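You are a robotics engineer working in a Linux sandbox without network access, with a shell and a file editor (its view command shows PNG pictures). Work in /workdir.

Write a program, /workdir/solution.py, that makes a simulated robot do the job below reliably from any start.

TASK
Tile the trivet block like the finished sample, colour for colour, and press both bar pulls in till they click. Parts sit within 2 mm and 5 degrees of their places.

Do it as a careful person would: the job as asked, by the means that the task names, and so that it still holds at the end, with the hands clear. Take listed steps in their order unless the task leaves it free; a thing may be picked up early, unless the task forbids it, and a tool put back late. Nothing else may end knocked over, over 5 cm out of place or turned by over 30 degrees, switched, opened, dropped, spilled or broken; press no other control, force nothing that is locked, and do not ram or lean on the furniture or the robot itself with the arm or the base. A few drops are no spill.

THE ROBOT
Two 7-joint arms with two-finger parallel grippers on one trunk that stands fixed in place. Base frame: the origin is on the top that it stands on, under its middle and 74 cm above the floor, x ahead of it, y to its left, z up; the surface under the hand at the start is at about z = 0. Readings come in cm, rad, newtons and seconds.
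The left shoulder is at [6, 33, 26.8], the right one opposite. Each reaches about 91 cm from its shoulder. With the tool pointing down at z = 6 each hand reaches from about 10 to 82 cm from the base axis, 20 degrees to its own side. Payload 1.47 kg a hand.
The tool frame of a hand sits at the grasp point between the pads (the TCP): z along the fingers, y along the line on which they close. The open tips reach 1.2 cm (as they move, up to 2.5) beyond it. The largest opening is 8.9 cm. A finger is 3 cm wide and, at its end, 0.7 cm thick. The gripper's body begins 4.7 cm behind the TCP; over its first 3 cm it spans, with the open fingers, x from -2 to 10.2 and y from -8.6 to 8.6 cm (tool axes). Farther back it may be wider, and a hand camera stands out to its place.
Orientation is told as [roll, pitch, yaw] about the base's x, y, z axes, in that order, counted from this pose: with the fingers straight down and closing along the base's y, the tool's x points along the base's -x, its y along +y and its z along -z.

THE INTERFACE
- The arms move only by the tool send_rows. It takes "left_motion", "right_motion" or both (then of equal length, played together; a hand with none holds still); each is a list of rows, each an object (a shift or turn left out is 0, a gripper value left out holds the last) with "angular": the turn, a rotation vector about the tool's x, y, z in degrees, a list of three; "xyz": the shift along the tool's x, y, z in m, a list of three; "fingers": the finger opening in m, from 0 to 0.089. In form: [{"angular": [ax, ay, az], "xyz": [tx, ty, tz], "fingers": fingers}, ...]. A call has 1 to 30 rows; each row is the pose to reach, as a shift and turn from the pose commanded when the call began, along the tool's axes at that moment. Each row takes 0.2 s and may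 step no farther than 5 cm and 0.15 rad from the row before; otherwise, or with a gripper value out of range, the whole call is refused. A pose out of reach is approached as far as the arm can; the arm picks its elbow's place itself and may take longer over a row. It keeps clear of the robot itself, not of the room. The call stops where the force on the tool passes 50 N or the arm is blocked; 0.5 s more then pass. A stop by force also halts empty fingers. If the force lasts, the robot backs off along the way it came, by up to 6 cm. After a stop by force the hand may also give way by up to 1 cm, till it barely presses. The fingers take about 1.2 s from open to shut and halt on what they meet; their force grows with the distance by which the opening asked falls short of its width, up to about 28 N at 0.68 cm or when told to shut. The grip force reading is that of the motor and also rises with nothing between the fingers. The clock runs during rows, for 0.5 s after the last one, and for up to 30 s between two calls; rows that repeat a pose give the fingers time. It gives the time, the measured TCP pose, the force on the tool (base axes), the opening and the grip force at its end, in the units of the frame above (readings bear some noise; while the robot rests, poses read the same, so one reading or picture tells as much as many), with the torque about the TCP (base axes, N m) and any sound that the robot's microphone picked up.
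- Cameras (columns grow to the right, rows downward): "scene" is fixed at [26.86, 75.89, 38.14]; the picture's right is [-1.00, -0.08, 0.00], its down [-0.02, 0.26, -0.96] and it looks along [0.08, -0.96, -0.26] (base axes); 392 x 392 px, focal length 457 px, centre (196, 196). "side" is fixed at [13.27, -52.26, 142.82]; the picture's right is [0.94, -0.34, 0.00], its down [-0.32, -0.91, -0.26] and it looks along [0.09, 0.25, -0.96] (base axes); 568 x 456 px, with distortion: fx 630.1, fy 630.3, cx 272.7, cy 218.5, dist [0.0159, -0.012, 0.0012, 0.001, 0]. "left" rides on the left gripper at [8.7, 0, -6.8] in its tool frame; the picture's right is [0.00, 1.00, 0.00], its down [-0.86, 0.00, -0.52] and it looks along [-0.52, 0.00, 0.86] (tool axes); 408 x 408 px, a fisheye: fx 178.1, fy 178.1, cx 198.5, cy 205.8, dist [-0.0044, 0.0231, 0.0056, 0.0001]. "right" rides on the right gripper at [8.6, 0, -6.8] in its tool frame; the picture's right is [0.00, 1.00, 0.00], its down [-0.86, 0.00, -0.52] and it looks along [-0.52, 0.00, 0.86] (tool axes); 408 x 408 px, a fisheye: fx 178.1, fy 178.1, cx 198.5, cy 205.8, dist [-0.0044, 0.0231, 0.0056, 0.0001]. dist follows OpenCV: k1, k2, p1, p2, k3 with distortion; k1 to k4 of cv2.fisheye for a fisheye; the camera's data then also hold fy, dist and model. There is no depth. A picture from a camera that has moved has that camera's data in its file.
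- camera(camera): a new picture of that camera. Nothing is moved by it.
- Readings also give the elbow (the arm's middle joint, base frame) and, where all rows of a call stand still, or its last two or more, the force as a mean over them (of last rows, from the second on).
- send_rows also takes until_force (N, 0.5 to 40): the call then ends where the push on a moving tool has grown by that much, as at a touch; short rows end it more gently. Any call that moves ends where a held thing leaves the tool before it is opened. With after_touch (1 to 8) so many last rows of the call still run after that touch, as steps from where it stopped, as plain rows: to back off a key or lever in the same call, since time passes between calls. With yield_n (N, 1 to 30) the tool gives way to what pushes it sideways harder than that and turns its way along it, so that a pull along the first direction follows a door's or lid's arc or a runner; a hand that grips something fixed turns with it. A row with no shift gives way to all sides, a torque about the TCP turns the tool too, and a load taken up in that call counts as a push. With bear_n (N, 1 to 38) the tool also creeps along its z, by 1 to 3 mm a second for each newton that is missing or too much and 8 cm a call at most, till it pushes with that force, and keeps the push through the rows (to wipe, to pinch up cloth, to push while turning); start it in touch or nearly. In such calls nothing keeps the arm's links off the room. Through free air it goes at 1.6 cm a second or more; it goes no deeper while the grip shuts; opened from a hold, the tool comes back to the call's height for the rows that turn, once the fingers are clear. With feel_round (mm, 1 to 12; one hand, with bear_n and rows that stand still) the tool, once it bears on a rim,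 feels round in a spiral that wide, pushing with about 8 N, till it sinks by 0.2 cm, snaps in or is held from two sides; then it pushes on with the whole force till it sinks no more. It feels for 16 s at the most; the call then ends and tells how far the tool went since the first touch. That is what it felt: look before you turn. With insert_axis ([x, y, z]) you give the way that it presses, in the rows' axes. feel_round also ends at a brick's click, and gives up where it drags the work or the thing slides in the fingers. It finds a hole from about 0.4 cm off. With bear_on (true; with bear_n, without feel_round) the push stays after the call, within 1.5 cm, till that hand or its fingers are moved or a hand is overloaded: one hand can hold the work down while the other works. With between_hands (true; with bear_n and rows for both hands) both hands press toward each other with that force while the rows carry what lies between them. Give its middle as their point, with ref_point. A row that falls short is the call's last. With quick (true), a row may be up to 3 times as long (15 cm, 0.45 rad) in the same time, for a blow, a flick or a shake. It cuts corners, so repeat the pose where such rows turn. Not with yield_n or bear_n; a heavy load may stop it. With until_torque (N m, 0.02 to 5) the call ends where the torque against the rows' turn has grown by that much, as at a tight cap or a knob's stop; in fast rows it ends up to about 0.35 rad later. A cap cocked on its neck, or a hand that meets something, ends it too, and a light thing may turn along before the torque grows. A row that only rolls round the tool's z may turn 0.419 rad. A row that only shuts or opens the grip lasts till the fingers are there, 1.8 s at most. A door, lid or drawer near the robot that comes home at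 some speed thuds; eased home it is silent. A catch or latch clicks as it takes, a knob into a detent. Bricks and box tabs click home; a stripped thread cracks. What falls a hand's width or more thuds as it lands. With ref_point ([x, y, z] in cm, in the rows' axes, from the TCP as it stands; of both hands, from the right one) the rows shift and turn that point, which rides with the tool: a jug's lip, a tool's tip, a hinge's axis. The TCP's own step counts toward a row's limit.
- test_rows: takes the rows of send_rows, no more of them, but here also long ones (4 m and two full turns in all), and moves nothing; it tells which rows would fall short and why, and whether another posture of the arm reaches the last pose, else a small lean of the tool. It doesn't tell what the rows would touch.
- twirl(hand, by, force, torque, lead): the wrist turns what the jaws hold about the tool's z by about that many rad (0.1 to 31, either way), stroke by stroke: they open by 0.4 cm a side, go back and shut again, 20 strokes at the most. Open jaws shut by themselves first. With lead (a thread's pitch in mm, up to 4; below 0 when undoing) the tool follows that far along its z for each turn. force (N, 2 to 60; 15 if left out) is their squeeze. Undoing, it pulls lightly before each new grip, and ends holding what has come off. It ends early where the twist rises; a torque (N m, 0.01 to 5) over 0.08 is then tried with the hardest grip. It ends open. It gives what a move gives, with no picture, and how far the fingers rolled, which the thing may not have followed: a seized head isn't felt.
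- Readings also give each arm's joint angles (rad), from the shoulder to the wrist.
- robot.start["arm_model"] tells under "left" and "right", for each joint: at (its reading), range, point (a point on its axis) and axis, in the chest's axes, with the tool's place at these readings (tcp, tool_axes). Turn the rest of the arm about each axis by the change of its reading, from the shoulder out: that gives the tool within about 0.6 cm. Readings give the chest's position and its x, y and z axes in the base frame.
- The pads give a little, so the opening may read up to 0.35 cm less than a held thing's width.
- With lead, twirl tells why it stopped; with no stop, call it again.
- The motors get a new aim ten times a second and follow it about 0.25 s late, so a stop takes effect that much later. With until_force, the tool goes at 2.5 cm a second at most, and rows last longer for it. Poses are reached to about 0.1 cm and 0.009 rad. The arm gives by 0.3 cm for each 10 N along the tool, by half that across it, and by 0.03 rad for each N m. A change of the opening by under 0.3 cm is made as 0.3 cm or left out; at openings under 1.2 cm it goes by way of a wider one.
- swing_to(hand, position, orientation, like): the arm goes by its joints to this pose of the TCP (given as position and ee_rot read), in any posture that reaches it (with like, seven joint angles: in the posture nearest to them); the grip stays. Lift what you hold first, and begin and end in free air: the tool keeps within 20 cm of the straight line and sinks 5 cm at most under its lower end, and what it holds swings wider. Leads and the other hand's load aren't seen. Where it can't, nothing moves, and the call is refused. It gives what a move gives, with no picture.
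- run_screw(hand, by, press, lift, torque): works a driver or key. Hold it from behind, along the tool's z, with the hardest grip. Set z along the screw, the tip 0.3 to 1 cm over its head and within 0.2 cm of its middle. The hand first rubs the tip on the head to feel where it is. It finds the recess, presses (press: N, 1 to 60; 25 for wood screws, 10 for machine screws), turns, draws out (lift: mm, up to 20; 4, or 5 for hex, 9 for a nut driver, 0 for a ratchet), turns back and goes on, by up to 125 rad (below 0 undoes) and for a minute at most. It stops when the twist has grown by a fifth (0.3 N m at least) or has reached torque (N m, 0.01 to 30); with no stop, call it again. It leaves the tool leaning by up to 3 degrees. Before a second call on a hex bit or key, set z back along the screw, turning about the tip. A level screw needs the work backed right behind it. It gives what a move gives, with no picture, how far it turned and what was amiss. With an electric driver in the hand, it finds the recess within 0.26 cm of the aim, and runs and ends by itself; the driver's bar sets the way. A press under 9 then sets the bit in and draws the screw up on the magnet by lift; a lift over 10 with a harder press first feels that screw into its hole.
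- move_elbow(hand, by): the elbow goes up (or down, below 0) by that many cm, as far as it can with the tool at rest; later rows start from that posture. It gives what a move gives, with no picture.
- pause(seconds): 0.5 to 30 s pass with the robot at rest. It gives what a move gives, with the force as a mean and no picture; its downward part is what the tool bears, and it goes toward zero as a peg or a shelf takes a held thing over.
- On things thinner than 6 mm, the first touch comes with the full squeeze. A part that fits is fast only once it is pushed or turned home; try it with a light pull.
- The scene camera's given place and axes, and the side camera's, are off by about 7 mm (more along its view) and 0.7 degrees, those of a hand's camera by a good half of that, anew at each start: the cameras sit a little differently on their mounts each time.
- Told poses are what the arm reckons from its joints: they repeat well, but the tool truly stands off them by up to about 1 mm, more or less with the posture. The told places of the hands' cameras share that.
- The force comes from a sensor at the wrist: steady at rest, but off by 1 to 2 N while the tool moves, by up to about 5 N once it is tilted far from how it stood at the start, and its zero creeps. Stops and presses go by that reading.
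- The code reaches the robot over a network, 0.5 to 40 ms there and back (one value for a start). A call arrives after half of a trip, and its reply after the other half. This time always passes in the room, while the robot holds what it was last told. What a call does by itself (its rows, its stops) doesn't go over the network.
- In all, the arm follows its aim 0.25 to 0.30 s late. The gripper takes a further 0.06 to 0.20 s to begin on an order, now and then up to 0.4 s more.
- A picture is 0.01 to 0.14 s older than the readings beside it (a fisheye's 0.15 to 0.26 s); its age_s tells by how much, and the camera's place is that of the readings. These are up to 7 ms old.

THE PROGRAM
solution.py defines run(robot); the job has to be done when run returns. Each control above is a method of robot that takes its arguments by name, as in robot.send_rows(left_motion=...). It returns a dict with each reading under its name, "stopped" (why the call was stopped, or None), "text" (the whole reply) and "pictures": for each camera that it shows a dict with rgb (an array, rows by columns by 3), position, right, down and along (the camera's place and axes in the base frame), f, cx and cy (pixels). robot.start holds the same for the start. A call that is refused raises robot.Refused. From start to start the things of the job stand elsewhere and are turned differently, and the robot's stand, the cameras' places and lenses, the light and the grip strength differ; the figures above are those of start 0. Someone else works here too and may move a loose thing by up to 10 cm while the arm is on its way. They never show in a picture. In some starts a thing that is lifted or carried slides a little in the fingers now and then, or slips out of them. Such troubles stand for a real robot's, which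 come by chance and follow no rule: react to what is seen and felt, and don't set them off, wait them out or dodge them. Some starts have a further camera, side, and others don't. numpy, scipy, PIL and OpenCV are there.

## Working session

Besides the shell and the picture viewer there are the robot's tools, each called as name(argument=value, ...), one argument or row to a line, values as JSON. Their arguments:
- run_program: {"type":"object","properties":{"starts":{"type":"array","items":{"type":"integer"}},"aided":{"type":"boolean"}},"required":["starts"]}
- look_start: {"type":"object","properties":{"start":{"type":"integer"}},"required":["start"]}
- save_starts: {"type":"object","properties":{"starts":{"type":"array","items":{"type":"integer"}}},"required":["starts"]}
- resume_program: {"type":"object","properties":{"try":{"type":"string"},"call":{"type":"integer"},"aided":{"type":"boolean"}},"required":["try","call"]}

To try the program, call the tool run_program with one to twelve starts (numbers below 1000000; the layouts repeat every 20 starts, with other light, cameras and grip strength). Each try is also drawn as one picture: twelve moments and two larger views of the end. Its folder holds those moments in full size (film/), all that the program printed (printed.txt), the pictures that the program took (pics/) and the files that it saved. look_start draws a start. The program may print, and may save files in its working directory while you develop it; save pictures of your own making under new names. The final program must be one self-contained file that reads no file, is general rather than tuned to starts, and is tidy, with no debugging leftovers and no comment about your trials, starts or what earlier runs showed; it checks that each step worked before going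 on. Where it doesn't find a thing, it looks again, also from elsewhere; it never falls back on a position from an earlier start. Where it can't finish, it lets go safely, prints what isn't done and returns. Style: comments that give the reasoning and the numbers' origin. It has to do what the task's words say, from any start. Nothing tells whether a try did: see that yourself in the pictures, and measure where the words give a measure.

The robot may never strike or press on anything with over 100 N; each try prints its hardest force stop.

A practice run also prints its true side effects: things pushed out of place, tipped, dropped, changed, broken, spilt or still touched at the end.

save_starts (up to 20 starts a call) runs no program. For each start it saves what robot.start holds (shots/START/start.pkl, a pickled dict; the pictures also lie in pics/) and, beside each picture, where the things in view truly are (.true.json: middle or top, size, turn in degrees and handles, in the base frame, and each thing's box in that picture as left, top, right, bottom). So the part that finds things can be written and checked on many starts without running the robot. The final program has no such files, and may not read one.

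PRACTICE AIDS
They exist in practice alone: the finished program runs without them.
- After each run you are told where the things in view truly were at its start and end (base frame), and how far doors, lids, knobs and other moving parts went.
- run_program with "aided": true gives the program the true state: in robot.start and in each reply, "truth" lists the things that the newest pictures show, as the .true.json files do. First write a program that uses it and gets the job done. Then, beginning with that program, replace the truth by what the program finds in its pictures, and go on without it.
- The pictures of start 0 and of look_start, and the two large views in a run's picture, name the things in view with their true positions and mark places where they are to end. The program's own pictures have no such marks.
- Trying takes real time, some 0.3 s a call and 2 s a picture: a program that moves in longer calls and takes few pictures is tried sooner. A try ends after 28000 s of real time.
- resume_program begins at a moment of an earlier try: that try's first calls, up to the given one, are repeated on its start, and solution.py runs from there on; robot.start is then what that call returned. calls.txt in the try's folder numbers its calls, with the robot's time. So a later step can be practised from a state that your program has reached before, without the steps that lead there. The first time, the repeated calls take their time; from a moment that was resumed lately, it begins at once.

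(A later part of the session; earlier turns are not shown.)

```bash
cd /workdir && cat runs/023*/dbg.txt | cut -c1-200 | sed 's/  */ /g'
```

```text
 608.2 start [ 30.48 -47.67 3.44] [-153.72 -0.29 0.29] [24.8, -27.52, 49.2] [-2.59, -0.667, 1.766, 2.492, -2.133, -0.789, 1.072] None
 610.7 over [ 30.47 -47.69 13.34] [-153.72 -0.29 0.4 ] [21.69, -23.6, 50.3] [-2.316, -0.672, 1.393, 2.391, -2.363, -1.044, 1.253] None
 614.3 27.2 -35.7 via 0 ok False [ 28.63 -41.07 13.34] [-168.11 -0.4 -48.87] [30.0, -35.69, 44.3] [-3.056, -0.853, 2.039, 2.204, -2.33, -1.651, 1.276] None
 618.2 over [ 30.48 -47.64 13.29] [-153.9 -0.11 0.11] [20.79, -24.5, 51.22] [-2.313, -0.614, 1.414, 2.379, -2.409, -1.012, 1.309] None
 621.3 27.2 -35.7 via 1 ok False [ 31.52 -47.52 14.35] [-164.73 -0.23 -36.73] [30.41, -36.0, 43.59] [-3.061, -0.897, 1.929, 1.995, -2.325, -1.649, 1.29] None
 624.7 over [ 30.47 -47.66 13.31] [-153.38 0.29 0.4 ] [22.6, -22.9, 49.41] [-2.33, -0.728, 1.372, 2.407, -2.304, -1.082, 1.182] None
 628.2 29.2 -35.2 via 0 ok False [ 29.79 -40.68 13.33] [-168.11 -0.11 -48.93] [29.8, -35.59, 44.5] [-3.058, -0.84, 2.073, 2.18, -2.314, -1.649, 1.318] None
 632.1 over [ 30.44 -47.69 13.26] [-153.78 -0.17 0.17] [20.0, -25.1, 51.89] [-2.3, -0.572, 1.424, 2.374, -2.449, -0.984, 1.351] None
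 635.3 29.2 -35.2 via 1 ok False [ 32.39 -47.27 14.36] [-164.73 -0.11 -36.67] [30.39, -36.01, 43.71] [-3.061, -0.894, 1.95, 1.972, -2.318, -1.653, 1.319] None
 638.6 over [ 30.51 -47.73 13.34] [-153.61 -0.46 0.52] [22.21, -23.21, 49.78] [-2.323, -0.702, 1.388, 2.391, -2.34, -1.061, 1.229] None
 642.1 28.7 -35.5 via 0 ok False [ 29.43 -40.91 13.36] [-168.22 0. -48.93] [29.91, -35.7, 44.41] [-3.056, -0.848, 2.056, 2.185, -2.318, -1.655, 1.3] None
 646.0 over [ 30.56 -47.63 13.27] [-153.67 -0.63 0.11] [20.49, -24.8, 51.49] [-2.309, -0.595, 1.428, 2.37, -2.435, -1.0, 1.337] None
 649.1 28.7 -35.5 via 1 ok False [ 32.12 -47.36 14.36] [-164.38 -0.29 -36.73] [30.39, -35.89, 43.58] [-3.06, -0.895, 1.943, 1.977, -2.321, -1.651, 1.309] None
 649.1 END calls 25 pics 0 cpu 0.09
```

```bash
cd /workdir && ls && wc -l src/*.py && cat mk.sh && cat src/a_head.py
```

```text
dev
lg.sh
mk.sh
pics
pl.sh
runs
sheet.py
shots
solution.py
src
start0
t1.py
t2.py
t3.py
t4.py
t5.py
up.py
v
  130 src/a_head.py
   98 src/b_shot.py
  190 src/c_fit.py
  111 src/d_read.py
  144 src/e_arm.py
  297 src/f_bench.py
  296 src/g_tiles.py
  267 src/h_pulls.py
   68 src/i_run.py
 1601 total
#!/bin/bash
# mk.sh [extra dev files]: program + shim ; mk.sh final: program alone
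cd /workdir
if [ "$1" = final ]; then cat src/[a-y]_*.py > solution.py; else cat src/[a-y]_*.py dev/shim.py dev/notes.py "$@" > solution.py; fi
python3 -c "compile(open('/workdir/solution.py').read(),'s','exec')"
"""Tile the trivet block like the finished sample, then press in both bar pulls.

The right arm does the job and its hand camera does all the seeing.  That
camera's told place is off by about 0.4 cm, twice what a pocket forgives, so it
is first calibrated on the block.  The pockets are read from the block's ribs
and the colours from the sample.  Each part is then looked at, gripped, measured
in the fingers, set down by touch and checked; one that was moved or has slipped
is looked for and taken again.

Lengths are in cm, forces in N.  Every frame here is upright: z up, x along the
thing's length.  The hand's frame is the tool frame turned over, so its z points
from the fingertips to the wrist and the camera rides on its -x side.
"""
import math
from contextlib import suppress
from itertools import product

import cv2
import numpy as np
from scipy.optimize import least_squares, linear_sum_assignment, minimize
from scipy.spatial.transform import Rotation

# The kit, as measured in calibrated pictures and by touch.
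BLOCK = (30.0, 16.0, 3.0)    # length, width, height of its top over the mat
MAT_HEIGHT = 0.9             # the mat's top over the table
PITCH = 2.6                  # the ribs stand on a square grid of this pitch ...
ROWS, UNITS = 5, 8           # ... with so many rows of so many units
RIB_HEIGHT = 0.5
TILE_WIDTH, TILE_HEIGHT = 2.2, 1.0
HOLE = (12.9, 4.8, 0.49)     # the pulls' holes: +-along, +-across, radius
BAR_LENGTH, BAR_RADIUS = 13.5, 0.58
POST_RADIUS = 0.45           # a bar stands on two posts, which end in its pins
BAR_HOME = 3.15              # a bar's axis over the block when it is home
RACK = (30.2, 2.4, 1.5)      # length, width, height of its top over the mat
BAR_IN_RACK = (8.5, 4.65)    # a racked bar's middle: +-along the rack, over the mat
EASEL = (32.0, 12.4)         # length and depth, seen from above
EASEL_TILT = 50.0            # degrees
EASEL_MIDDLE = 9.5           # the middle of the sample's tiles over the table

# The hand.
TIP = 2.5                    # nearly shut fingers end this far below the TCP
FINGER = (3.0, 0.7)          # a fingertip's width and thickness
LENS = 8.65                  # the camera rides this far to -x of the TCP
TURN_OVER = np.diag([-1.0, 1.0, -1.0])    # hand axes <-> tool axes


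class GiveUp(Exception):
    """A step failed and trying again did not help."""


class Setback(Exception):
    """A step failed in a way that a new look and a new try may mend."""


class Slipped(Setback):
    """What the hand held is gone."""


# ---------------------------------------------------------------- geometry

class Pose:
    """A frame: origin p and axes R (columns)."""

    def __init__(self, p=(0.0, 0.0, 0.0), R=None):
        self.p = np.array(p, float)
        self.R = np.eye(3) if R is None else np.array(R, float)

    def __call__(self, points):
        return np.asarray(points, float) @ self.R.T + self.p

    def __mul__(self, other):
        return Pose(self(other.p), self.R @ other.R)

    def local(self, points):
        return (np.asarray(points, float) - self.p) @ self.R

    def inverse(self):
        return Pose(-self.p @ self.R, self.R.T)

    def moved(self, step):
        """Shifted along, and turned (rad) about, its own axes."""
        return self * Pose(step[:3], Rotation.from_rotvec(step[3:]).as_matrix())

    def at_height(self, z):
        return Pose([self.p[0], self.p[1], z], self.R)

    def levelled(self):
        return frame(*self.p, self.yaw)

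    @property
    def yaw(self):
        return math.degrees(math.atan2(self.R[1, 0], self.R[0, 0]))

    @property
    def angles(self):
        """Yaw, pitch and roll; the yaw counts within the wrist's range, which ends near +90 degrees."""
        roll, pitch, yaw = Rotation.from_matrix(self.R).as_euler("xyz", degrees=True)
        return np.array([90 - (90 - yaw) % 360, pitch, roll])

    @property
    def tilt(self):
        return math.degrees(math.acos(np.clip(self.R[2, 2], -1, 1)))


def frame(x=0.0, y=0.0, z=0.0, yaw=0.0, pitch=0.0, roll=0.0):
    turn = Rotation.from_euler("xyz", [roll, pitch, yaw], degrees=True)
    return Pose([x, y, z], turn.as_matrix())


def apart(a, b):
    """Level distance between two poses."""
    return float(np.linalg.norm(a.p[:2] - b.p[:2]))


def angle_between(a, b, period=180.0):
    """Difference in yaw of things that look the same every `period` degrees."""
    return abs((a.yaw - b.yaw + period / 2) % period - period / 2)


def grid(xs, ys, z=0.0):
    x, y = np.meshgrid(xs, ys, indexing="ij")
    return np.stack([x, y, np.full(x.shape, float(z))], -1)


def corners(xs, ys, zs):
    return np.array([(x, y, z) for x in xs for y in ys for z in zs], float)


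def tile_length(units):
    return (units - 1) * PITCH + TILE_WIDTH
```

```bash
cd /workdir && cat src/e_arm.py src/f_bench.py
```

```text
# ---------------------------------------------------------------- the arm

SHOULDER = Pose((6, -33, 26.8))


class Arm:
    """Moves one hand by poses in the base frame.

    Rows count from the commanded pose, but they are worked out from the measured
    one, so each call also takes out the error that the one before left."""

    def __init__(self, robot, side):
        self.robot, self.side = robot, side
        self.mount = np.zeros(6)
        self.holding = None    # width of what is in the fingers
        self.taken_at = None   # where the hand was when it shut on that
        self.clicks = 0        # how many have been heard
        self.note(robot.start)

    def note(self, reply):
        self.pose = frame(*reply[self.side + "_position"], *np.degrees(reply[self.side + "_ee_rot"])[::-1])
        self.opening = reply[self.side + "_opening"]
        self.elbow = reply[self.side + "_elbow"]
        self.stopped = reply.get("stopped")
        self.force = np.array(reply[self.side + "_force"])
        if any(sound in str(reply.get("heard")) for sound in ("snap", "click")):
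            self.clicks += 1
        if self.holding and (self.opening < self.holding - 0.4 or "left the tool" in (self.stopped or "")):
            self.holding = None
            raise Slipped("it slipped out of the fingers")

    def send(self, poses, opening=None, **options):
        rows = []
        for pose in poses:
            step = self.pose.inverse() * pose
            rows.append({"xyz": (TURN_OVER @ step.p / 100).tolist(),
                         "angular": (TURN_OVER @ Rotation.from_matrix(step.R).as_rotvec(degrees=True)).tolist()})
            if opening is not None:
                rows[-1]["fingers"] = opening / 100
        self.note(self.robot.send_rows(**{self.side + "_motion": rows}, **options))

    def follow(self, *targets, opening=None, step=4.0, rest=0, **options):
        """Go through the targets on straight lines, `step` cm to a row, then stand for `rest` rows."""
        poses, start = [], np.concatenate([self.pose.p, self.pose.angles])
        for target in targets:
            end = np.concatenate([target.p, target.angles])
            way = end - start
            count = max(1, math.ceil(np.linalg.norm(way[:3]) / step), math.ceil(np.abs(way[3:]).sum() / 7))
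            poses += [frame(*(start + way * k / count)) for k in range(1, count + 1)]
            start = end
        poses += poses[-1:] * rest
        while poses:
            self.send(poses[:30], opening, **options)
            poses = poses[30:]
            if self.stopped or (poses and np.linalg.norm(poses[0].p - self.pose.p) > 4.9):
                break

    def move(self, *targets, opening=None, step=4.0):
        """Go through free air and make sure of having arrived.

        A picture is up to 0.26 s old, so the hand rests two rows longer."""
        for route in (targets, targets[-1:], targets[-1:]):
            self.follow(*route, opening=opening, step=step, rest=2)
            if self.stopped:
                raise Setback("the arm was stopped on its way")
            if self.is_at(targets[-1], 0.6):
                return
        raise Setback("the arm does not reach there")

    def is_at(self, target, within):
        off = self.pose.inverse() * target
        return np.linalg.norm(off.p) < within and Rotation.from_matrix(off.R).magnitude() < within / 12

    def trim(self, target, within=0.07):
        """Work the joints' play of about 0.1 cm out of a pose."""
        for _ in range(3):
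            if not self.is_at(target, within):
                self.follow(target, rest=1)

    def touch(self, target, force=3.0, step=0.15):
        """Creep toward a pose; True if something was met before it.

        At 0.15 cm a row the arm's lag of 0.3 s adds only a few newtons."""
        self.follow(target, step=step, until_force=force)
        return bool(self.stopped)

    def fingers(self, opening):
        self.holding = None
        self.send([self.pose], opening)

    def grip(self, width):
        """Shut on a thing of this width; False if something else, or nothing, is in the fingers."""
        # The full squeeze comes 0.7 cm under the width; pads give by up to 0.35 cm.
        self.fingers(width - 0.9 if width > 2.1 else 0.0)
        if width - 0.35 < self.opening < width + 0.2:
            self.holding, self.taken_at = width, self.pose
        return bool(self.holding)

    def look(self):
        reply = self.robot.camera(camera=self.side)
        return Shot(reply["pictures"][self.side], self.pose, self.opening, self.mount)

    def swing_home(self):
        """Back to the pose and the posture that the arm had at the start."""
        self.follow(self.pose.at_height(27))    # a swing may sink 5 cm: that still clears the easel
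        start = {name: self.robot.start[f"{self.side}_{name}"] for name in ("position", "ee_rot", "joint angles")}
        try:
            self.note(self.robot.swing_to(hand=self.side, position=start["position"], orientation=start["ee_rot"],
                                          like=start["joint angles"]))
        except self.robot.Refused:
            self.note(self.robot.move_elbow(hand=self.side, by=30))


def handy(pose, period=180):
    """Of a thing's look-alike poses the one for which the camera points away from the easel and the robot.

    Near the shoulder and outboard of it the wrist's range ends sooner, so there the choice swings round."""
    x, y, _ = pose.p - SHOULDER.p
    best = -120 if math.hypot(x, y) < 20 else -80 + 0.6 * min(math.degrees(math.atan2(y, x)), 0)
    return pose * frame(yaw=round((best - pose.yaw) / period) * period)


def camera_over(point, z, yaw):
    """An upright hand pose at height z that has the camera straight over a point.

    Within 20 cm of the shoulder the elbow jams, so there the hand is turned outward."""
    hand = frame(point[0], point[1], z, yaw) * frame(LENS)
    return hand if apart(hand, SHOULDER) > 20 or z < 10 else frame(point[0] + LENS, point[1], z)


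def leaned(tips):
    """Near the shoulder the elbow folds up before an upright hand is down, so there it leans outward.

    The wrist is 27 cm over the fingertips and has to stay 18.5 cm from the shoulder."""
    distance = apart(tips, SHOULDER)
    axis = np.cross([0, 0, 1], tips.p - SHOULDER.p) / distance
    return Pose(tips.p, Rotation.from_rotvec(axis * max(18.5 - distance, 0) / 27).as_matrix() @ tips.R)


def tip_reach(opening):
    """How far the fingertips end below the TCP: they swing up as they open."""
    return float(np.interp(opening, [3.2, 4.4, 6.5, 8.9], [TIP, 2.38, 2.0, 1.2]))


# ---------------------------------------------------------------- the bench

WIDE = 8.8     # fingers out of the camera's way
CARRY = 5.7    # TCP over the block: a held tile clears laid tiles and racked pulls
LOOKOUTS = [(38, -20), (38, 0), (38, -40), (50, -20), (28, -20)]    # spread over the right arm's reach
SAME_GLAZE = 0.5    # colour_distance: two different glazes are 0.6 or more apart


class Tile:
    def __init__(self, units, pose, colour):
        self.units, self.length = units, tile_length(units)
        self.colour = colour
        self.pose = pose         # of its upper face, where it was last seen or left
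        self.shape = TileShape(self.length)
        self.astray = False      # it is no longer there

    @property
    def on_edge(self):
        return self.shape.height > self.shape.width

    def footprint(self):
        return self.pose, self.length, self.shape.width


def colour_distance(a, b):
    difference = a - b
    return math.hypot(difference.mean(), HUE_WEIGHT * np.linalg.norm(difference - difference.mean()))


def area(pose, length, width):
    return pose(grid(np.linspace(-0.5, 0.5, 13) * length, np.linspace(-0.5, 0.5, 5) * width))


def clearance(points, footprints):
    """The least level distance from the points to the rectangles; below 0 inside one."""
    least = np.inf
    for pose, length, width in footprints:
        outside = np.abs(pose.levelled().local(points)[..., :2]) - [length / 2, width / 2]
        distance = np.linalg.norm(np.maximum(outside, 0), axis=-1) + np.minimum(outside.max(-1), 0)
        least = distance.min(initial=least)
    return least


def well_seen(support, sides=4, least=0.45, mean=0.75):
    shares = list(support.values())
    return len(shares) >= sides and min(shares) >= least and np.mean(shares) >= mean


class Bench:
    """What is known of the things on the table, and how the arm gets about among them."""

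    def __init__(self, robot):
        self.arm = Arm(robot, "right")
        self.block = self.rack = self.easel = None    # the poses of their tops
        self.pockets = []
        self.spare_places = []    # places on the mat that tiles have stood on
        self.racked = [-1, 1]     # the ends of the rack whose pull is waiting
        self.pulls_home = set()   # the ends of the block that have theirs

    def height(self, over_block):
        return self.block.p[2] + over_block

    @property
    def mat(self):
        return self.height(-BLOCK[2])

    def tiles(self, but=None):
        return [pocket.tile for pocket in self.pockets if pocket.tile is not but and not pocket.tile.astray]

    def racked_bar(self, end):
        return self.rack.at_height(self.mat + BAR_IN_RACK[1]) * frame(end * BAR_IN_RACK[0])

    def fitted_bar(self, end):
        """The pose of a bar that is home; its y points off the block's end."""
        return self.block * frame(end * HOLE[0], 0, BAR_HOME, -90 * end)

    def room(self, points, but=None):
        """The least level distance from the points to anything that stands higher than they do, save one tile."""
        ribs = (self.block * frame(z=RIB_HEIGHT), UNITS * PITCH + 0.2, ROWS * PITCH + 0.2)
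        bars = [*map(self.racked_bar, self.racked), *map(self.fitted_bar, self.pulls_home)]
        tops = [(self.block, *BLOCK[:2]), ribs, (self.rack, *RACK[:2]), (self.easel, *EASEL),
                *((bar * frame(z=BAR_RADIUS), BAR_LENGTH, RACK[1]) for bar in bars),
                *(tile.footprint() for tile in self.tiles(but))]
        return min(clearance(points[points[..., 2] < top[0].p[2]], [top]) for top in tops)

    # ---- getting about

    def go(self, target, opening=None, step=4.0, via=(), carry=CARRY):
        """Up, across and down.  If the elbow has drifted to where the arm falls short, reset it and go again."""
        arm = self.arm
        for mended in (False, True):
            level = max(target.p[2], self.height(carry) if self.block else 0)
            route = [arm.pose.at_height(level)] if arm.pose.p[2] < level - 0.5 else []
            route += [pose.at_height(level) for pose in via]
            route += [target.at_height(level)] if target.p[2] < level - 0.5 else []
            try:
                return arm.move(*route, target, opening=opening, step=step)
            except Setback as setback:
                if mended or isinstance(setback, Slipped):
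                    raise
                arm.swing_home()

    def look_from(self, pose, opening=WIDE):
        self.go(pose, opening)
        return self.arm.look()

    def looks(self, views):
        """Shots from those of the hand poses that the arm reaches."""
        shots = []
        for pose in views:
            try:
                shots.append(self.look_from(pose))
            except Setback:
                continue
        return shots

    def over_block(self, x, y, z, turn=0.0):
        """The hand pose with the camera over a point of the block's frame and the TCP z over the block."""
        return camera_over(self.block([x, y, 0]), self.height(z), self.block.yaw + turn)

    def search(self, last, look_round):
        """Look for a thing round its last place, then all over the mat.  Gives the best find, or None.

        `look_round` takes a point of the block's frame and gives (score, pose, ...).  A thing in
        plain view scores 0.6 or more, look-alikes mostly under 0.3; a poor match is a last resort."""
        last = self.block.local(last.p)[:2]
        whole_mat = sorted(product(range(-36, 37, 12), (-3, 11)), key=lambda station: math.dist(station, last))
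        best = (0.35,)
        for station in [last, *whole_mat]:
            found = look_round(*station)
            if found[0] > 0.3:
                place = self.block.local(found[1].p)[:2]
                if found[0] < 0.7 or math.dist(place, station) > 7:
                    found = look_round(*place)
            best = max(best, found, key=lambda hit: hit[0])
            if best[0] > 0.55:
                break
        return best[1:] or None

    def feel_height(self, pose, slack):
        """How far over a pose the shut fingertips meet something; infinite if not within `slack`."""
        hand = pose * frame(z=TIP)
        self.arm.move(hand * frame(z=slack), opening=0.0)
        touched = self.arm.touch(hand * frame(z=-slack), force=4.0)
        return self.arm.pose.p[2] - hand.p[2] if touched else -math.inf

    # ---- the block and the rack

    def find_block(self, height):
        """The block's rough pose, from high up."""
        for x, y in LOOKOUTS:
            for shot in self.looks([frame(x, y, 25)]):
                for _, _, pose in find_rectangles([shot], np.array([x - 5, y, height]), 36, [BLOCK[:2]], 0.3, False, 3):
                    pose, support = fit(BlockShape(), pose, [shot], (1, 1, 1, 2, 2, 3), (5, 3, 2))
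                    if well_seen(support, 5, 0.5, 0.5):
                        return handy(pose.levelled().at_height(height))
        raise Setback("the block was not found")

    def calibrate(self):
        """Fit the camera's mount and the block's pose together, and read the pockets.

        Turning the hand turns the mount's error with it, which tells the two
        apart.  Height is the one thing that this leaves open, so it is felt."""
        self.arm.mount[:] = 0
        self.block = self.find_block(MAT_HEIGHT + BLOCK[2])
        shots = self.looks([self.over_block(*view) for view in (
            (0, 4, 11, 90), (0, -3, 9, 90), (0, 4, 9, -90), (-8, 0, 13), (-5, 3, 8), (5, -2, 9))])
        if len(shots) < 4:
            raise Setback("the block is out of the arm's reach")
        slack, mount_slack = (1, 1, 0, 0, 0, 3), (0.4, 0.4, 0.4, 0.6, 0.6, 0.6)
        self.block, _ = fit(BlockShape(), self.block, shots, slack, (10, 6, 3), mount_slack)
        margin = self.block * frame(-HOLE[0])    # bare wood between two holes
        self.go(margin.at_height(self.height(CARRY)), 0.0)
        rise = self.feel_height(margin, 1.2)
        if not abs(rise) < 0.45:    # the ribs would read 0.5
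            raise Setback("the block's top was not felt where it was seen")
        self.block, support = fit(BlockShape(), frame(z=rise) * self.block, shots, slack, (4, 2, 2), mount_slack)
        if not well_seen(support, 5, 0.7, 0.7):
            raise Setback("the pictures of the block do not agree")
        self.pockets = read_pockets(shots, self.block)
        if not self.pockets or max(pocket.units for pocket in self.pockets) > 4:
            raise Setback("the block's ribs could not be read")

    def check_block(self, shot):
        """The block's pose as a close shot has it; a setback if it is no longer where it was."""
        seen, support = fit(BlockShape(), self.block, [shot], (0.2, 0.2, 0, 0, 0, 0.5), (4, 2))
        shift = seen(self.block.local(shot.hand.p)) - shot.hand.p
        if not well_seen(support, 1, 0.0, 0.6) or np.linalg.norm(shift) > 0.3:
            return None
        # A close look also holds this posture's error of about 0.1 cm, but is itself no better: take the mean.
        return frame(*(seen.p + self.block.p) / 2, (seen.yaw + self.block.yaw) / 2)

    def find_block_again(self):
        """Measure the block anew; what is laid in it goes with it."""
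        before = self.block
        for searched in (False, True):
            shots = self.looks([self.over_block(*view) for view in ((-8, 0, 13), (3, 0, 11))])
            if shots:
                pose, support = fit(BlockShape(), self.block, shots, (1, 1, 0, 0, 0, 3), (8, 4, 2))
                if well_seen(support, 5, 0.5, 0.5):
                    break
            if searched:
                raise GiveUp("the block was lost")
            self.block = self.find_block(before.p[2])
        self.block = pose * frame(yaw=180 if angle_between(pose, before, 360) > 90 else 0)
        for pocket in self.pockets:
            if pocket.filled:
                pocket.tile.pose = self.block * pocket.place

    def find_rack(self):
        """The rack's rough pose: the one long, narrow strip of wood beside the block."""
        middle = self.block.at_height(self.mat + RACK[2]).p
        for x, y in ((0, 2), (0, 8), (-12, 4), (12, 4)):
            for shot in self.looks([self.over_block(x, y, 21, 90)]):
                for score, _, pose in find_rectangles([shot], middle, 38, [RACK[:2]], 0.2, False, 20):
                    beside = clearance(area(pose, *RACK[:2]), [(self.block, *BLOCK[:2])]) > 1
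                    if beside and score > 0.35 and wood_share(shot, pose) > 0.6:
                        self.rack = handy(pose)
                        return
        raise Setback("the rack with the pulls was not found")

    # ---- the sample and the loose tiles

    def read_sample(self, shift):
        """The colour over each pocket, from three sides, since the glaze glares."""
        for x, y in LOOKOUTS:
            for shot in self.looks([frame(x + 5, y + shift, 25, pitch=-25)]):
                score, pose = find_sample(shot, self.pockets, self.mat - MAT_HEIGHT)
                if score < 0.25:    # a plain face scores 0, the sample about 0.5
                    continue
                shots = self.looks([frame(*(pose.p + [-10, side + shift, 14]), pitch=-33) for side in (-10, 0, 10)])
                score, pose = fit_sample(shots or [shot], self.pockets, pose)
                for pocket in self.pockets:
                    face = pose * pocket.place.at_height(0)
                    pocket.colour = dullest(s.colour(face, tile_length(pocket.units)) for s in shots + [shot])
                if score > 0.35 and all(pocket.colour is not None for pocket in self.pockets):
                    self.easel = pose.levelled().at_height(2 * EASEL_MIDDLE)
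                    return
        raise Setback("the sample was not found")

    def take_stock(self, shift):
        """Find the loose tiles, first off the block's ends and then farther round, and give each pocket one."""
        lengths = sorted({pocket.units for pocket in self.pockets})
        sizes = [(tile_length(units), TILE_WIDTH) for units in lengths]
        shots, hits = [], []
        for places in ([(22, 3), (33, 8), (-22, 8), (-33, 3)], [(-42, 6), (-28, -4), (0, 14), (28, 15), (42, 6)]):
            for shot in self.looks([self.over_block(x + shift, y, 13) for x, y in places]):
                shots.append(shot)
                below = shot.eye.at_height(self.mat + TILE_HEIGHT).p
                for score, k, pose in find_rectangles([shot], below, 17, sizes):
                    if score > 0.15 and clearance(area(pose, *sizes[k]), [(self.block, *BLOCK[:2])]) > -0.3:
                        pose, support = fit(TileShape(sizes[k][0]), pose, [shot], (0.3, 0.3, 0, 0, 0, 4), (2.5, 1.5))
                        if well_seen(support, 4, 0.0, 0.6):
                            hits.append((score + np.mean(list(support.values())), lengths[k], pose))
            tiles = []
            for _, units, pose in sorted(hits, key=lambda hit: -hit[0]):
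                length = tile_length(units)
                if clearance(area(pose, length, TILE_WIDTH), [tile.footprint() for tile in tiles]) > -0.4:
                    colour = dullest(shot.colour(pose, length) for shot in shots if apart(shot.eye, pose) < 20)
                    if colour is not None:
                        tiles.append(Tile(units, pose, colour))
            if self.match(tiles):
                self.spare_places = [pocket.tile.pose for pocket in self.pockets]
                return
        raise Setback("the loose tiles do not match the sample")

    def match(self, tiles):
        """Pair pockets and tiles by length and colour.  The easel stands in other light: one tint is allowed."""
        if len(tiles) < len(self.pockets):
            return False
        tint = np.zeros(3)
        for _ in range(3):
            cost = np.array([[colour_distance(pocket.colour + tint, tile.colour) if tile.units == pocket.units else 9.0
                              for tile in tiles] for pocket in self.pockets])
            rows, columns = linear_sum_assignment(cost ** 2)
            tint = np.median([tiles[c].colour - self.pockets[r].colour for r, c in zip(rows, columns)], 0)
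        for r, c in zip(rows, columns):
            self.pockets[r].tile = tiles[c]
        return cost[rows, columns].max() < SAME_GLAZE

    def doubtful_pockets(self):
        """The pockets that do not show their tile's colour."""
        shots = self.looks([self.over_block(*view) for view in ((-6, 0, 11), (0, 5, 11), (5, -2, 11))])
        doubtful = []
        for pocket in self.pockets:
            colour = dullest(shot.colour(self.block * pocket.place, pocket.tile.length) for shot in shots)
            if colour is None or colour_distance(colour, pocket.tile.colour) > SAME_GLAZE:
                doubtful.append(pocket)
        return doubtful


def wood_share(shot, rack):
    """How much of the rack's top looks like wood: twice as red as blue."""
    values, seen = shot.sample(area(rack, RACK[0] - 1, RACK[1] - 0.8))
    return np.mean(seen & (values[..., 0] > 1.8 * values[..., 2]))
```

```bash
cd /workdir && cat src/h_pulls.py src/i_run.py
```

```text
# ---------------------------------------------------------------- finding a fallen pull

# Points on a pull's axes, 16 on the bar and 6 on each post: place, direction, radius.
RODS = np.array([(x, 0, 0, 1, 0, 0, BAR_RADIUS) for x in np.linspace(-0.475, 0.475, 16) * BAR_LENGTH]
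                + [(x, 0, -z, 0, 0, 1, POST_RADIUS) for x in (-HOLE[1], HOLE[1]) for z in (1.1, 1.6, 2.1, 2.6, 3.6, 4)])


class Change:
    """What is new in a shot since an earlier one from the same place.

    Steel has no colour of its own, and joints and edges look like rods: a pull is told by being new."""

    def __init__(self, before, after, ground):
        self.shot, self.now = after, tones(after.rgb, 0.8)
        warp = cv2.estimateAffine2D(*(shot.project(ground).reshape(-1, 2) for shot in (before, after)))[0]
        self.new = self.now - cv2.warpAffine(tones(before.rgb, 0.8), warp, after.free.shape)
        self.new -= np.median(self.new[after.free > 0], 0)
        # Shadows change brightness too, so that counts less; 0.08 is twice the grain.
        size = np.linalg.norm(self.new - 0.6 * self.new.mean(2, keepdims=True), axis=2)
        red, green, blue = np.moveaxis(self.now, 2, 0) / HUE_WEIGHT
        like_mat, like_wood = np.maximum(green - (red + blue) / 2 - 0.1, 0), np.maximum(red - blue - 0.6, 0)
        self.steel = size ** 2 / (size ** 2 + 0.08 ** 2) * np.exp(-like_mat / 0.1 - like_wood / 0.2)

    def rods(self, points, along):
        """How much each point of RODS looks like new steel between two new edges, and which are in view."""
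        shot = self.shot
        beside = np.cross(points - shot.eye.p, along)
        middle = shot.project(points)
        radius = shot.project(points + beside / np.linalg.norm(beside, axis=2, keepdims=True) * RODS[:, 6:]) - middle
        pixel = 1.2 * radius / np.linalg.norm(radius, axis=2, keepdims=True)
        both = 1.0
        for way in (-1, 1):
            inside, outside = middle + way * (radius - pixel), middle + way * (radius + pixel)
            step = np.minimum(*(np.linalg.norm(shot.read(inside, image)[0] - shot.read(outside, image)[0], axis=2)
                                for image in (self.now, self.new)))
            steel, seen = shot.read(inside, self.steel)
            both = both * seen * np.maximum(steel, 0) * step / (step + 0.2)
        return np.sqrt(both), seen


def mean_of_views(looks):
    """The mean of (values, in view) pairs; what only one shot shows counts half."""
    return sum(values * seen for values, seen in looks) / np.maximum(sum(seen for _, seen in looks), 2)


def spot_pull(changes, middle, dice):
    """The likeliest pose of a pull within 14 cm of a point on the table: (score, pose).

    It may lie any way at all, so thousands of guesses are rated and the best ones varied ever less."""
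    def rate(places, turns):
        points, along = (np.einsum("nij,mj->nmi", turns.as_matrix(), RODS[:, k:k + 3]) for k in (0, 3))
        points += places[:, None]
        rods = mean_of_views([change.rods(points, along) for change in changes])
        bar, post, other_post = (part.mean(1) for part in np.split(rods, (16, 22), axis=1))
        sunk = np.maximum(middle[2] + 0.3 - points[..., 2], 0).max(1)
        return (bar + np.sqrt(post * other_post)) / 2 - 0.3 * sunk

    # The first guesses run through two of the places where all shots show new steel.
    steps = np.arange(-14, 14, 0.5)
    cells = np.concatenate([grid(steps, steps, z) for z in np.arange(0.5, 9, 0.5)]) + middle
    steel = mean_of_views([change.shot.sample(cells, change.steel) for change in changes])
    a, b = dice.choice(cells.reshape(-1, 3)[np.argsort(-steel.ravel())[:600]], (2, 12000))
    apt = np.argsort(np.abs(np.linalg.norm(b - a, axis=1) - 0.65 * BAR_LENGTH))[:6000]
    places, (x, y, z) = (a + b)[apt] / 2, (b - a)[apt].T
    turns = Rotation.from_euler("xyz", np.stack([dice.uniform(-np.pi, np.pi, len(apt)),
                                                 -np.arctan2(z, np.hypot(x, y)), np.arctan2(y, x)], 1))
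    # The bar fixes all but the place along it and the roll, so those two vary most.
    for keep, wide, narrow in ((200, 1.5, 0.2), (200, 1.0, 0.15), (100, 0.5, 0.12), (100, 0.25, 0.1),
                               (40, 0.12, 0.08), (10, 0.06, 0.05), (4, 0.03, 0.03)):
        best = np.argsort(-rate(places, turns))[:keep].repeat(4000 // keep)
        shift, swing, roll = (dice.normal(size=(len(best), 3)) * spread
                              for spread in ([wide, narrow, narrow], [0, narrow / 5, narrow / 5], [wide, 0, 0]))
        places = places[best] + turns[best].apply(shift)
        turns = turns[best] * Rotation.from_rotvec(swing) * Rotation.from_rotvec(roll)
    scores = rate(places, turns)
    return scores.max(), Pose(places[scores.argmax()], turns.as_matrix()[scores.argmax()])


# ---------------------------------------------------------------- fitting the pulls

PINS = 1.3            # how far the pins go into their holes
PULL_CARRY = 9.5      # TCP over the block: the pins clear the other pull
BAR_OPENING = 2.6     # 0.7 cm of play on either side of a bar
LAY_BY = (27, 5)      # in the block's frame: once the tiles are laid, the mat is free here
LYING = frame(roll=90)    # a pull on its side, with its pins toward +y


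class PullFitter:
    """Takes the next pull from the rack and presses it home in the block.

    A pull that has fallen is first laid flat on the mat.  Taken from there, its
    pins point sideways, so the hand turns level to stand it in the block."""

    def __init__(self, bench):
        self.bench, self.arm = bench, bench.arm
        self.slot = bench.racked.pop(0)
        self.last = bench.racked_bar(self.slot)    # where the pull was last known to be
        self.held = None                           # its pose in the hand
        self.dice = np.random.default_rng(0)
        # Should it fall, these show how everything looked without it.
        self.before = bench.looks([bench.over_block(x, y, 14) for k, x in enumerate(range(-22, 39, 12))
                                   for y in (2, 13)[::(-1) ** k]])

    def fit(self):
        arm, end, arm.clicks = self.arm, None, 0
        for attempt in range(12):
            try:
                if arm.holding and attempt % 2 == 0:    # it may sit askew in the fingers
                    self.lay_down()
                if end is None and (arm.holding or self.pick() or self.take_up()):
                    end = self.insert()
                if end and not self.stands(end):
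                    end = None
                if end:
                    return self.press(end)
            except Setback as setback:
                print(f"a pull: {setback}")
                if isinstance(setback, Slipped):
                    self.last = arm.pose
        raise GiveUp("a pull could not be fitted")

    # ---- taking it

    def pick(self):
        """Take the pull from the rack, seen from straight above; False if it is not there."""
        bench, slot = self.bench, self.bench.racked_bar(self.slot)
        shot = bench.look_from(camera_over(slot.p, bench.height(PULL_CARRY), slot.yaw), BAR_OPENING)
        best, bar = 2.0, None    # both sides and one end, each seen by two thirds; only ends over wood show
        for along, across in product((0, -0.5, 0.5, -1, 1), (0, -0.5, 0.5)):
            seen, support = fit(BarShape(), slot * frame(along, across), [shot], (0.4, 0.4, 0, 0, 0, 3), (5, 2.5, 1.5))
            score = support.get(2, 0) + support.get(3, 0) + max(support.get(0, 0), support.get(1, 0))
            if score > best + 0.05:
                best, bar = score, seen
        return bar is not None and self.grip(bar, bar * frame(z=-1.0))

    def grip(self, pull, tips):
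        """Shut on the pull with the fingertips at a pose; False if that did not work."""
        arm, hand = self.arm, tips * frame(z=TIP)
        self.bench.go(hand * frame(z=3), BAR_OPENING, carry=PULL_CARRY)
        arm.trim(hand * frame(z=3))
        arm.touch(hand, force=4.0, step=0.3)
        x, _, z = arm.pose.local(hand.p)
        self.held = frame(x, 0, z) * hand.inverse() * pull    # the pads centre and square it
        if z > -0.5 and not arm.grip(2 * BAR_RADIUS):
            arm.fingers(BAR_OPENING)
        return bool(arm.holding)

    def look_round(self, x, y):
        bench = self.bench
        middle = (bench.block * frame(x, y)).at_height(bench.mat - MAT_HEIGHT)
        ground = middle(grid((-10, 0, 10), (-10, 0, 10), BLOCK[2]))
        nearest = sorted(self.before, key=lambda shot: apart(shot.eye, middle * frame(-3)))[:4]
        changes = [Change(shot, again, ground) for shot in nearest for again in bench.looks([shot.hand])]
        return spot_pull(changes, middle.p, self.dice) if changes else (0.0, None)

    def take_up(self):
        """Find the pull and grip it.  True if it is now held so that it can be fitted."""
        bench = self.bench
        found = bench.search(self.last, self.look_round)
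        if not found:
            bench.find_rack()
            raise Setback("it was not found")
        self.last = pull = found[0]
        lying = min((pull * frame(yaw=turn) * LYING.inverse() for turn in (0, 180)), key=lambda pose: pose.tilt)
        flat = lying.levelled().at_height(bench.mat + BAR_RADIUS)
        if lying.tilt < 20 and apart(flat, bench.block * frame(*LAY_BY)) < 5 and -260 < flat.angles[0] < -30:
            return self.grip(flat * LYING, flat * frame(z=-GRIP_DEPTH))
        if self.grip(pull, self.plan_grip(pull)):
            self.lay_down()
        return False

    def plan_grip(self, pull):
        """The fingertips' pose at the bar between the posts, or else at a post, wherever they have room."""
        rods = [pull * frame(x) for x in np.linspace(-2.4, 2.4, 5)]
        rods += [pull * frame(x, 0, -z, pitch=90) for x in (-HOLE[1], HOLE[1]) for z in (2.4, 2.8, 3.2)]

        def tips(rod):
            return leaned(handy(rod.levelled()) * frame(z=-GRIP_DEPTH))

        def merit(rod):
            # A level rod near the middle holds best; a little chance keeps a bad choice from repeating.
            room = min(self.bench.room(finger_points(tips(rod), BAR_OPENING)), 0.3)
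            return 3 * room - abs(rod.R[2, 0]) - 0.05 * math.dist(rod.p, pull.p) + self.dice.uniform(0, 0.2)

        return tips(max(rods, key=merit))

    def lay_down(self):
        """Put the held pull on its side on the mat, turned so that the wrist manages this grip and the next."""
        bench, arm = self.bench, self.arm
        self.last = (bench.block * frame(*LAY_BY)).at_height(bench.mat)
        ways = [(frame(yaw=yaw) * LYING * frame(yaw=turn) * self.held.inverse(), yaw)
                for yaw in range(-240, -59, 15) for turn in (0, 180)]
        hand, _ = min(ways, key=lambda way: way[0].tilt + max(abs(way[0].angles[0] + 150), abs(way[1] + 150)))
        # Leaning farther, the gripper would meet the mat; the pull topples the rest of the way.
        turned = frame(0, 0, 0, *np.clip(hand.angles, [-360, -20, -35], [360, 20, 35]))
        hand = frame(*self.last.p) * turned * frame(*-self.held.p)
        bench.go(hand.at_height(bench.height(PULL_CARRY + 2)), step=2.5)
        arm.touch(hand, force=4.0, step=0.4)
        self.let_go()

    def let_go(self):
        self.arm.fingers(BAR_OPENING)
        self.arm.move(self.arm.pose * frame(z=3))

    # ---- fitting it

    def insert(self):
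        """Stand the held pull in two holes and let go.  Gives the end of the block."""
        bench, arm = self.bench, self.arm
        upright = self.held.tilt < 45
        end = (min if upright else max)({-1, 1} - bench.pulls_home)    # a level hand reaches the right end best
        self.last = bar = bench.fitted_bar(end)
        hover = frame(z=PINS + 1.2)
        bench.go(hover * bar * self.held.inverse(), step=2.5, carry=PULL_CARRY)
        if upright:
            self.check_aim()
        home = bar * self.held.inverse()
        arm.trim(hover * home)
        arm.touch(home, force=4.0)
        # The holes forgive 0.1 cm, no more than the arm's own error.  A pin on a hole's
        # edge slips in under a light push; feeling round finds the holes from 0.4 cm off.
        for options in ({}, {"feel_round": 4, "insert_axis": (TURN_OVER @ -home.R[2]).tolist()})[not upright:]:
            if arm.pose.p[2] > home.p[2] + PINS / 2:
                arm.send([arm.pose] * 8, bear_n=8, **options)
        if arm.pose.p[2] > home.p[2] + PINS / 2:
            raise Setback("its pins did not find the holes")
        self.let_go()
        return end

    def check_aim(self):
        """See whether the bar has slid in the fingers, and that the block is still under it."""
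        shot = self.arm.look()
        seen, support = fit(BarShape(), shot.hand * self.held, [shot], (0.3, 0.05, 0, 0, 0, 0), (5, 2.5, 1.5))
        if support.get(1, 0) > 0.5:    # the end under the camera
            slide = shot.hand.local(seen.p)[0] - self.held.p[0]
            self.held = self.held * frame(slide if abs(slide) > 0.35 else slide / 2)
        shot.hide(seen(corners((-7, 7), (-0.8, 0.8), (0.6, -BAR_HOME - PINS))))
        if self.bench.check_block(shot) is None:
            self.bench.find_block_again()
            raise Setback("the block was not where it had been")

    def bar_top(self, end):
        """The fingertips' pose across the middle of a bar that is home."""
        return handy(self.bench.fitted_bar(end) * frame(z=BAR_RADIUS, yaw=90))

    def stands(self, end):
        bench, top = self.bench, self.bar_top(end)
        bench.go(top.at_height(bench.height(PULL_CARRY)), 0.0)
        return abs(bench.feel_height(top, PINS + 0.3)) < PINS + 0.2

    def press(self, end):
        """With the fingertips on the bar, bear on it harder and harder till it clicks."""
        bench, arm, top = self.bench, self.arm, self.bar_top(end)
        for force in (10, 16, 22, 28, 33, 38):    # push fits take 5 to 35 N
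            if not arm.clicks:
                # Under load the arm bends aside and would cock the pins; it gives 0.015 cm for each newton.
                aim = frame(*(0.015 * arm.force[:2])) * top.at_height(arm.pose.p[2])
                arm.send([aim] * 8, bear_n=force)
        if not arm.clicks:
            arm.send([arm.pose * frame(z=-0.2)] * 3)    # 7 N more
        proud = bench.feel_height(top, 1.0)
        arm.move(arm.pose.at_height(bench.height(PULL_CARRY)))
        if not (arm.clicks and abs(proud) < 0.25):
            raise Setback("it did not click home")
        bench.pulls_home.add(end)


# ---------------------------------------------------------------- the job

def persist(step, *variants):
    """Try a step once with each list of arguments, till it works."""
    for arguments in variants:
        try:
            return step(*arguments)
        except Setback as setback:
            print(setback)
            reason = setback
    raise GiveUp(reason)


def survey(bench):
    def read_colours(shift):
        bench.read_sample(shift)
        bench.take_stock(shift)

    persist(bench.calibrate, (), (), ())
    persist(bench.find_rack, (), ())
    persist(read_colours, (0,), (4,), (-4,))    # from other places the glare falls elsewhere


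def lay_tiles(bench):
    # Every other row first: with no neighbours in the fingers' way, those tiles go down all the way in hand.
    tiler = Tiler(bench)
    order = sorted(bench.pockets, key=lambda pocket: (pocket.row % 2, abs(pocket.row - ROWS // 2), pocket.row))
    for pocket in [pocket for pocket in order if not tiler.lay(pocket, may_wait=True)]:
        tiler.lay(pocket)
    for pocket in bench.doubtful_pockets():
        pocket.filled = False
        tiler.lay(pocket)


def withdraw(bench):
    """Put back whatever is still in the fingers where it was taken, and lift the hand clear."""
    arm = bench.arm
    if arm.holding:
        with suppress(Setback):
            bench.go(arm.taken_at.at_height(bench.height(PULL_CARRY)))
        with suppress(Setback):
            arm.touch(arm.pose.at_height(arm.taken_at.p[2]), force=4.0, step=0.3)
        arm.fingers(min(arm.opening + 0.8, WIDE))
    arm.follow(arm.pose.at_height(28))


def report(bench):
    undone = [str(pocket) for pocket in bench.pockets if not pocket.filled] if bench.pockets else ["all tiles"]
    undone += [f"the {side} pull" for end, side in ((-1, "left"), (1, "right")) if end not in bench.pulls_home]
    print("Not done: " + "; ".join(undone) if undone else "All tiles are laid and both pulls have clicked home.")


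def run(robot):
    bench = Bench(robot)
    try:
        left = Arm(robot, "left")
        left.follow(frame(30, 42, max(left.pose.p[2], 30)))    # out of the way, ahead of its own shoulder
        survey(bench)
        lay_tiles(bench)
        while bench.racked:
            PullFitter(bench).fit()
    except (GiveUp, Setback, robot.Refused) as reason:
        print("Stopping:", reason)
    with suppress(robot.Refused):
        withdraw(bench)
    report(bench)
```

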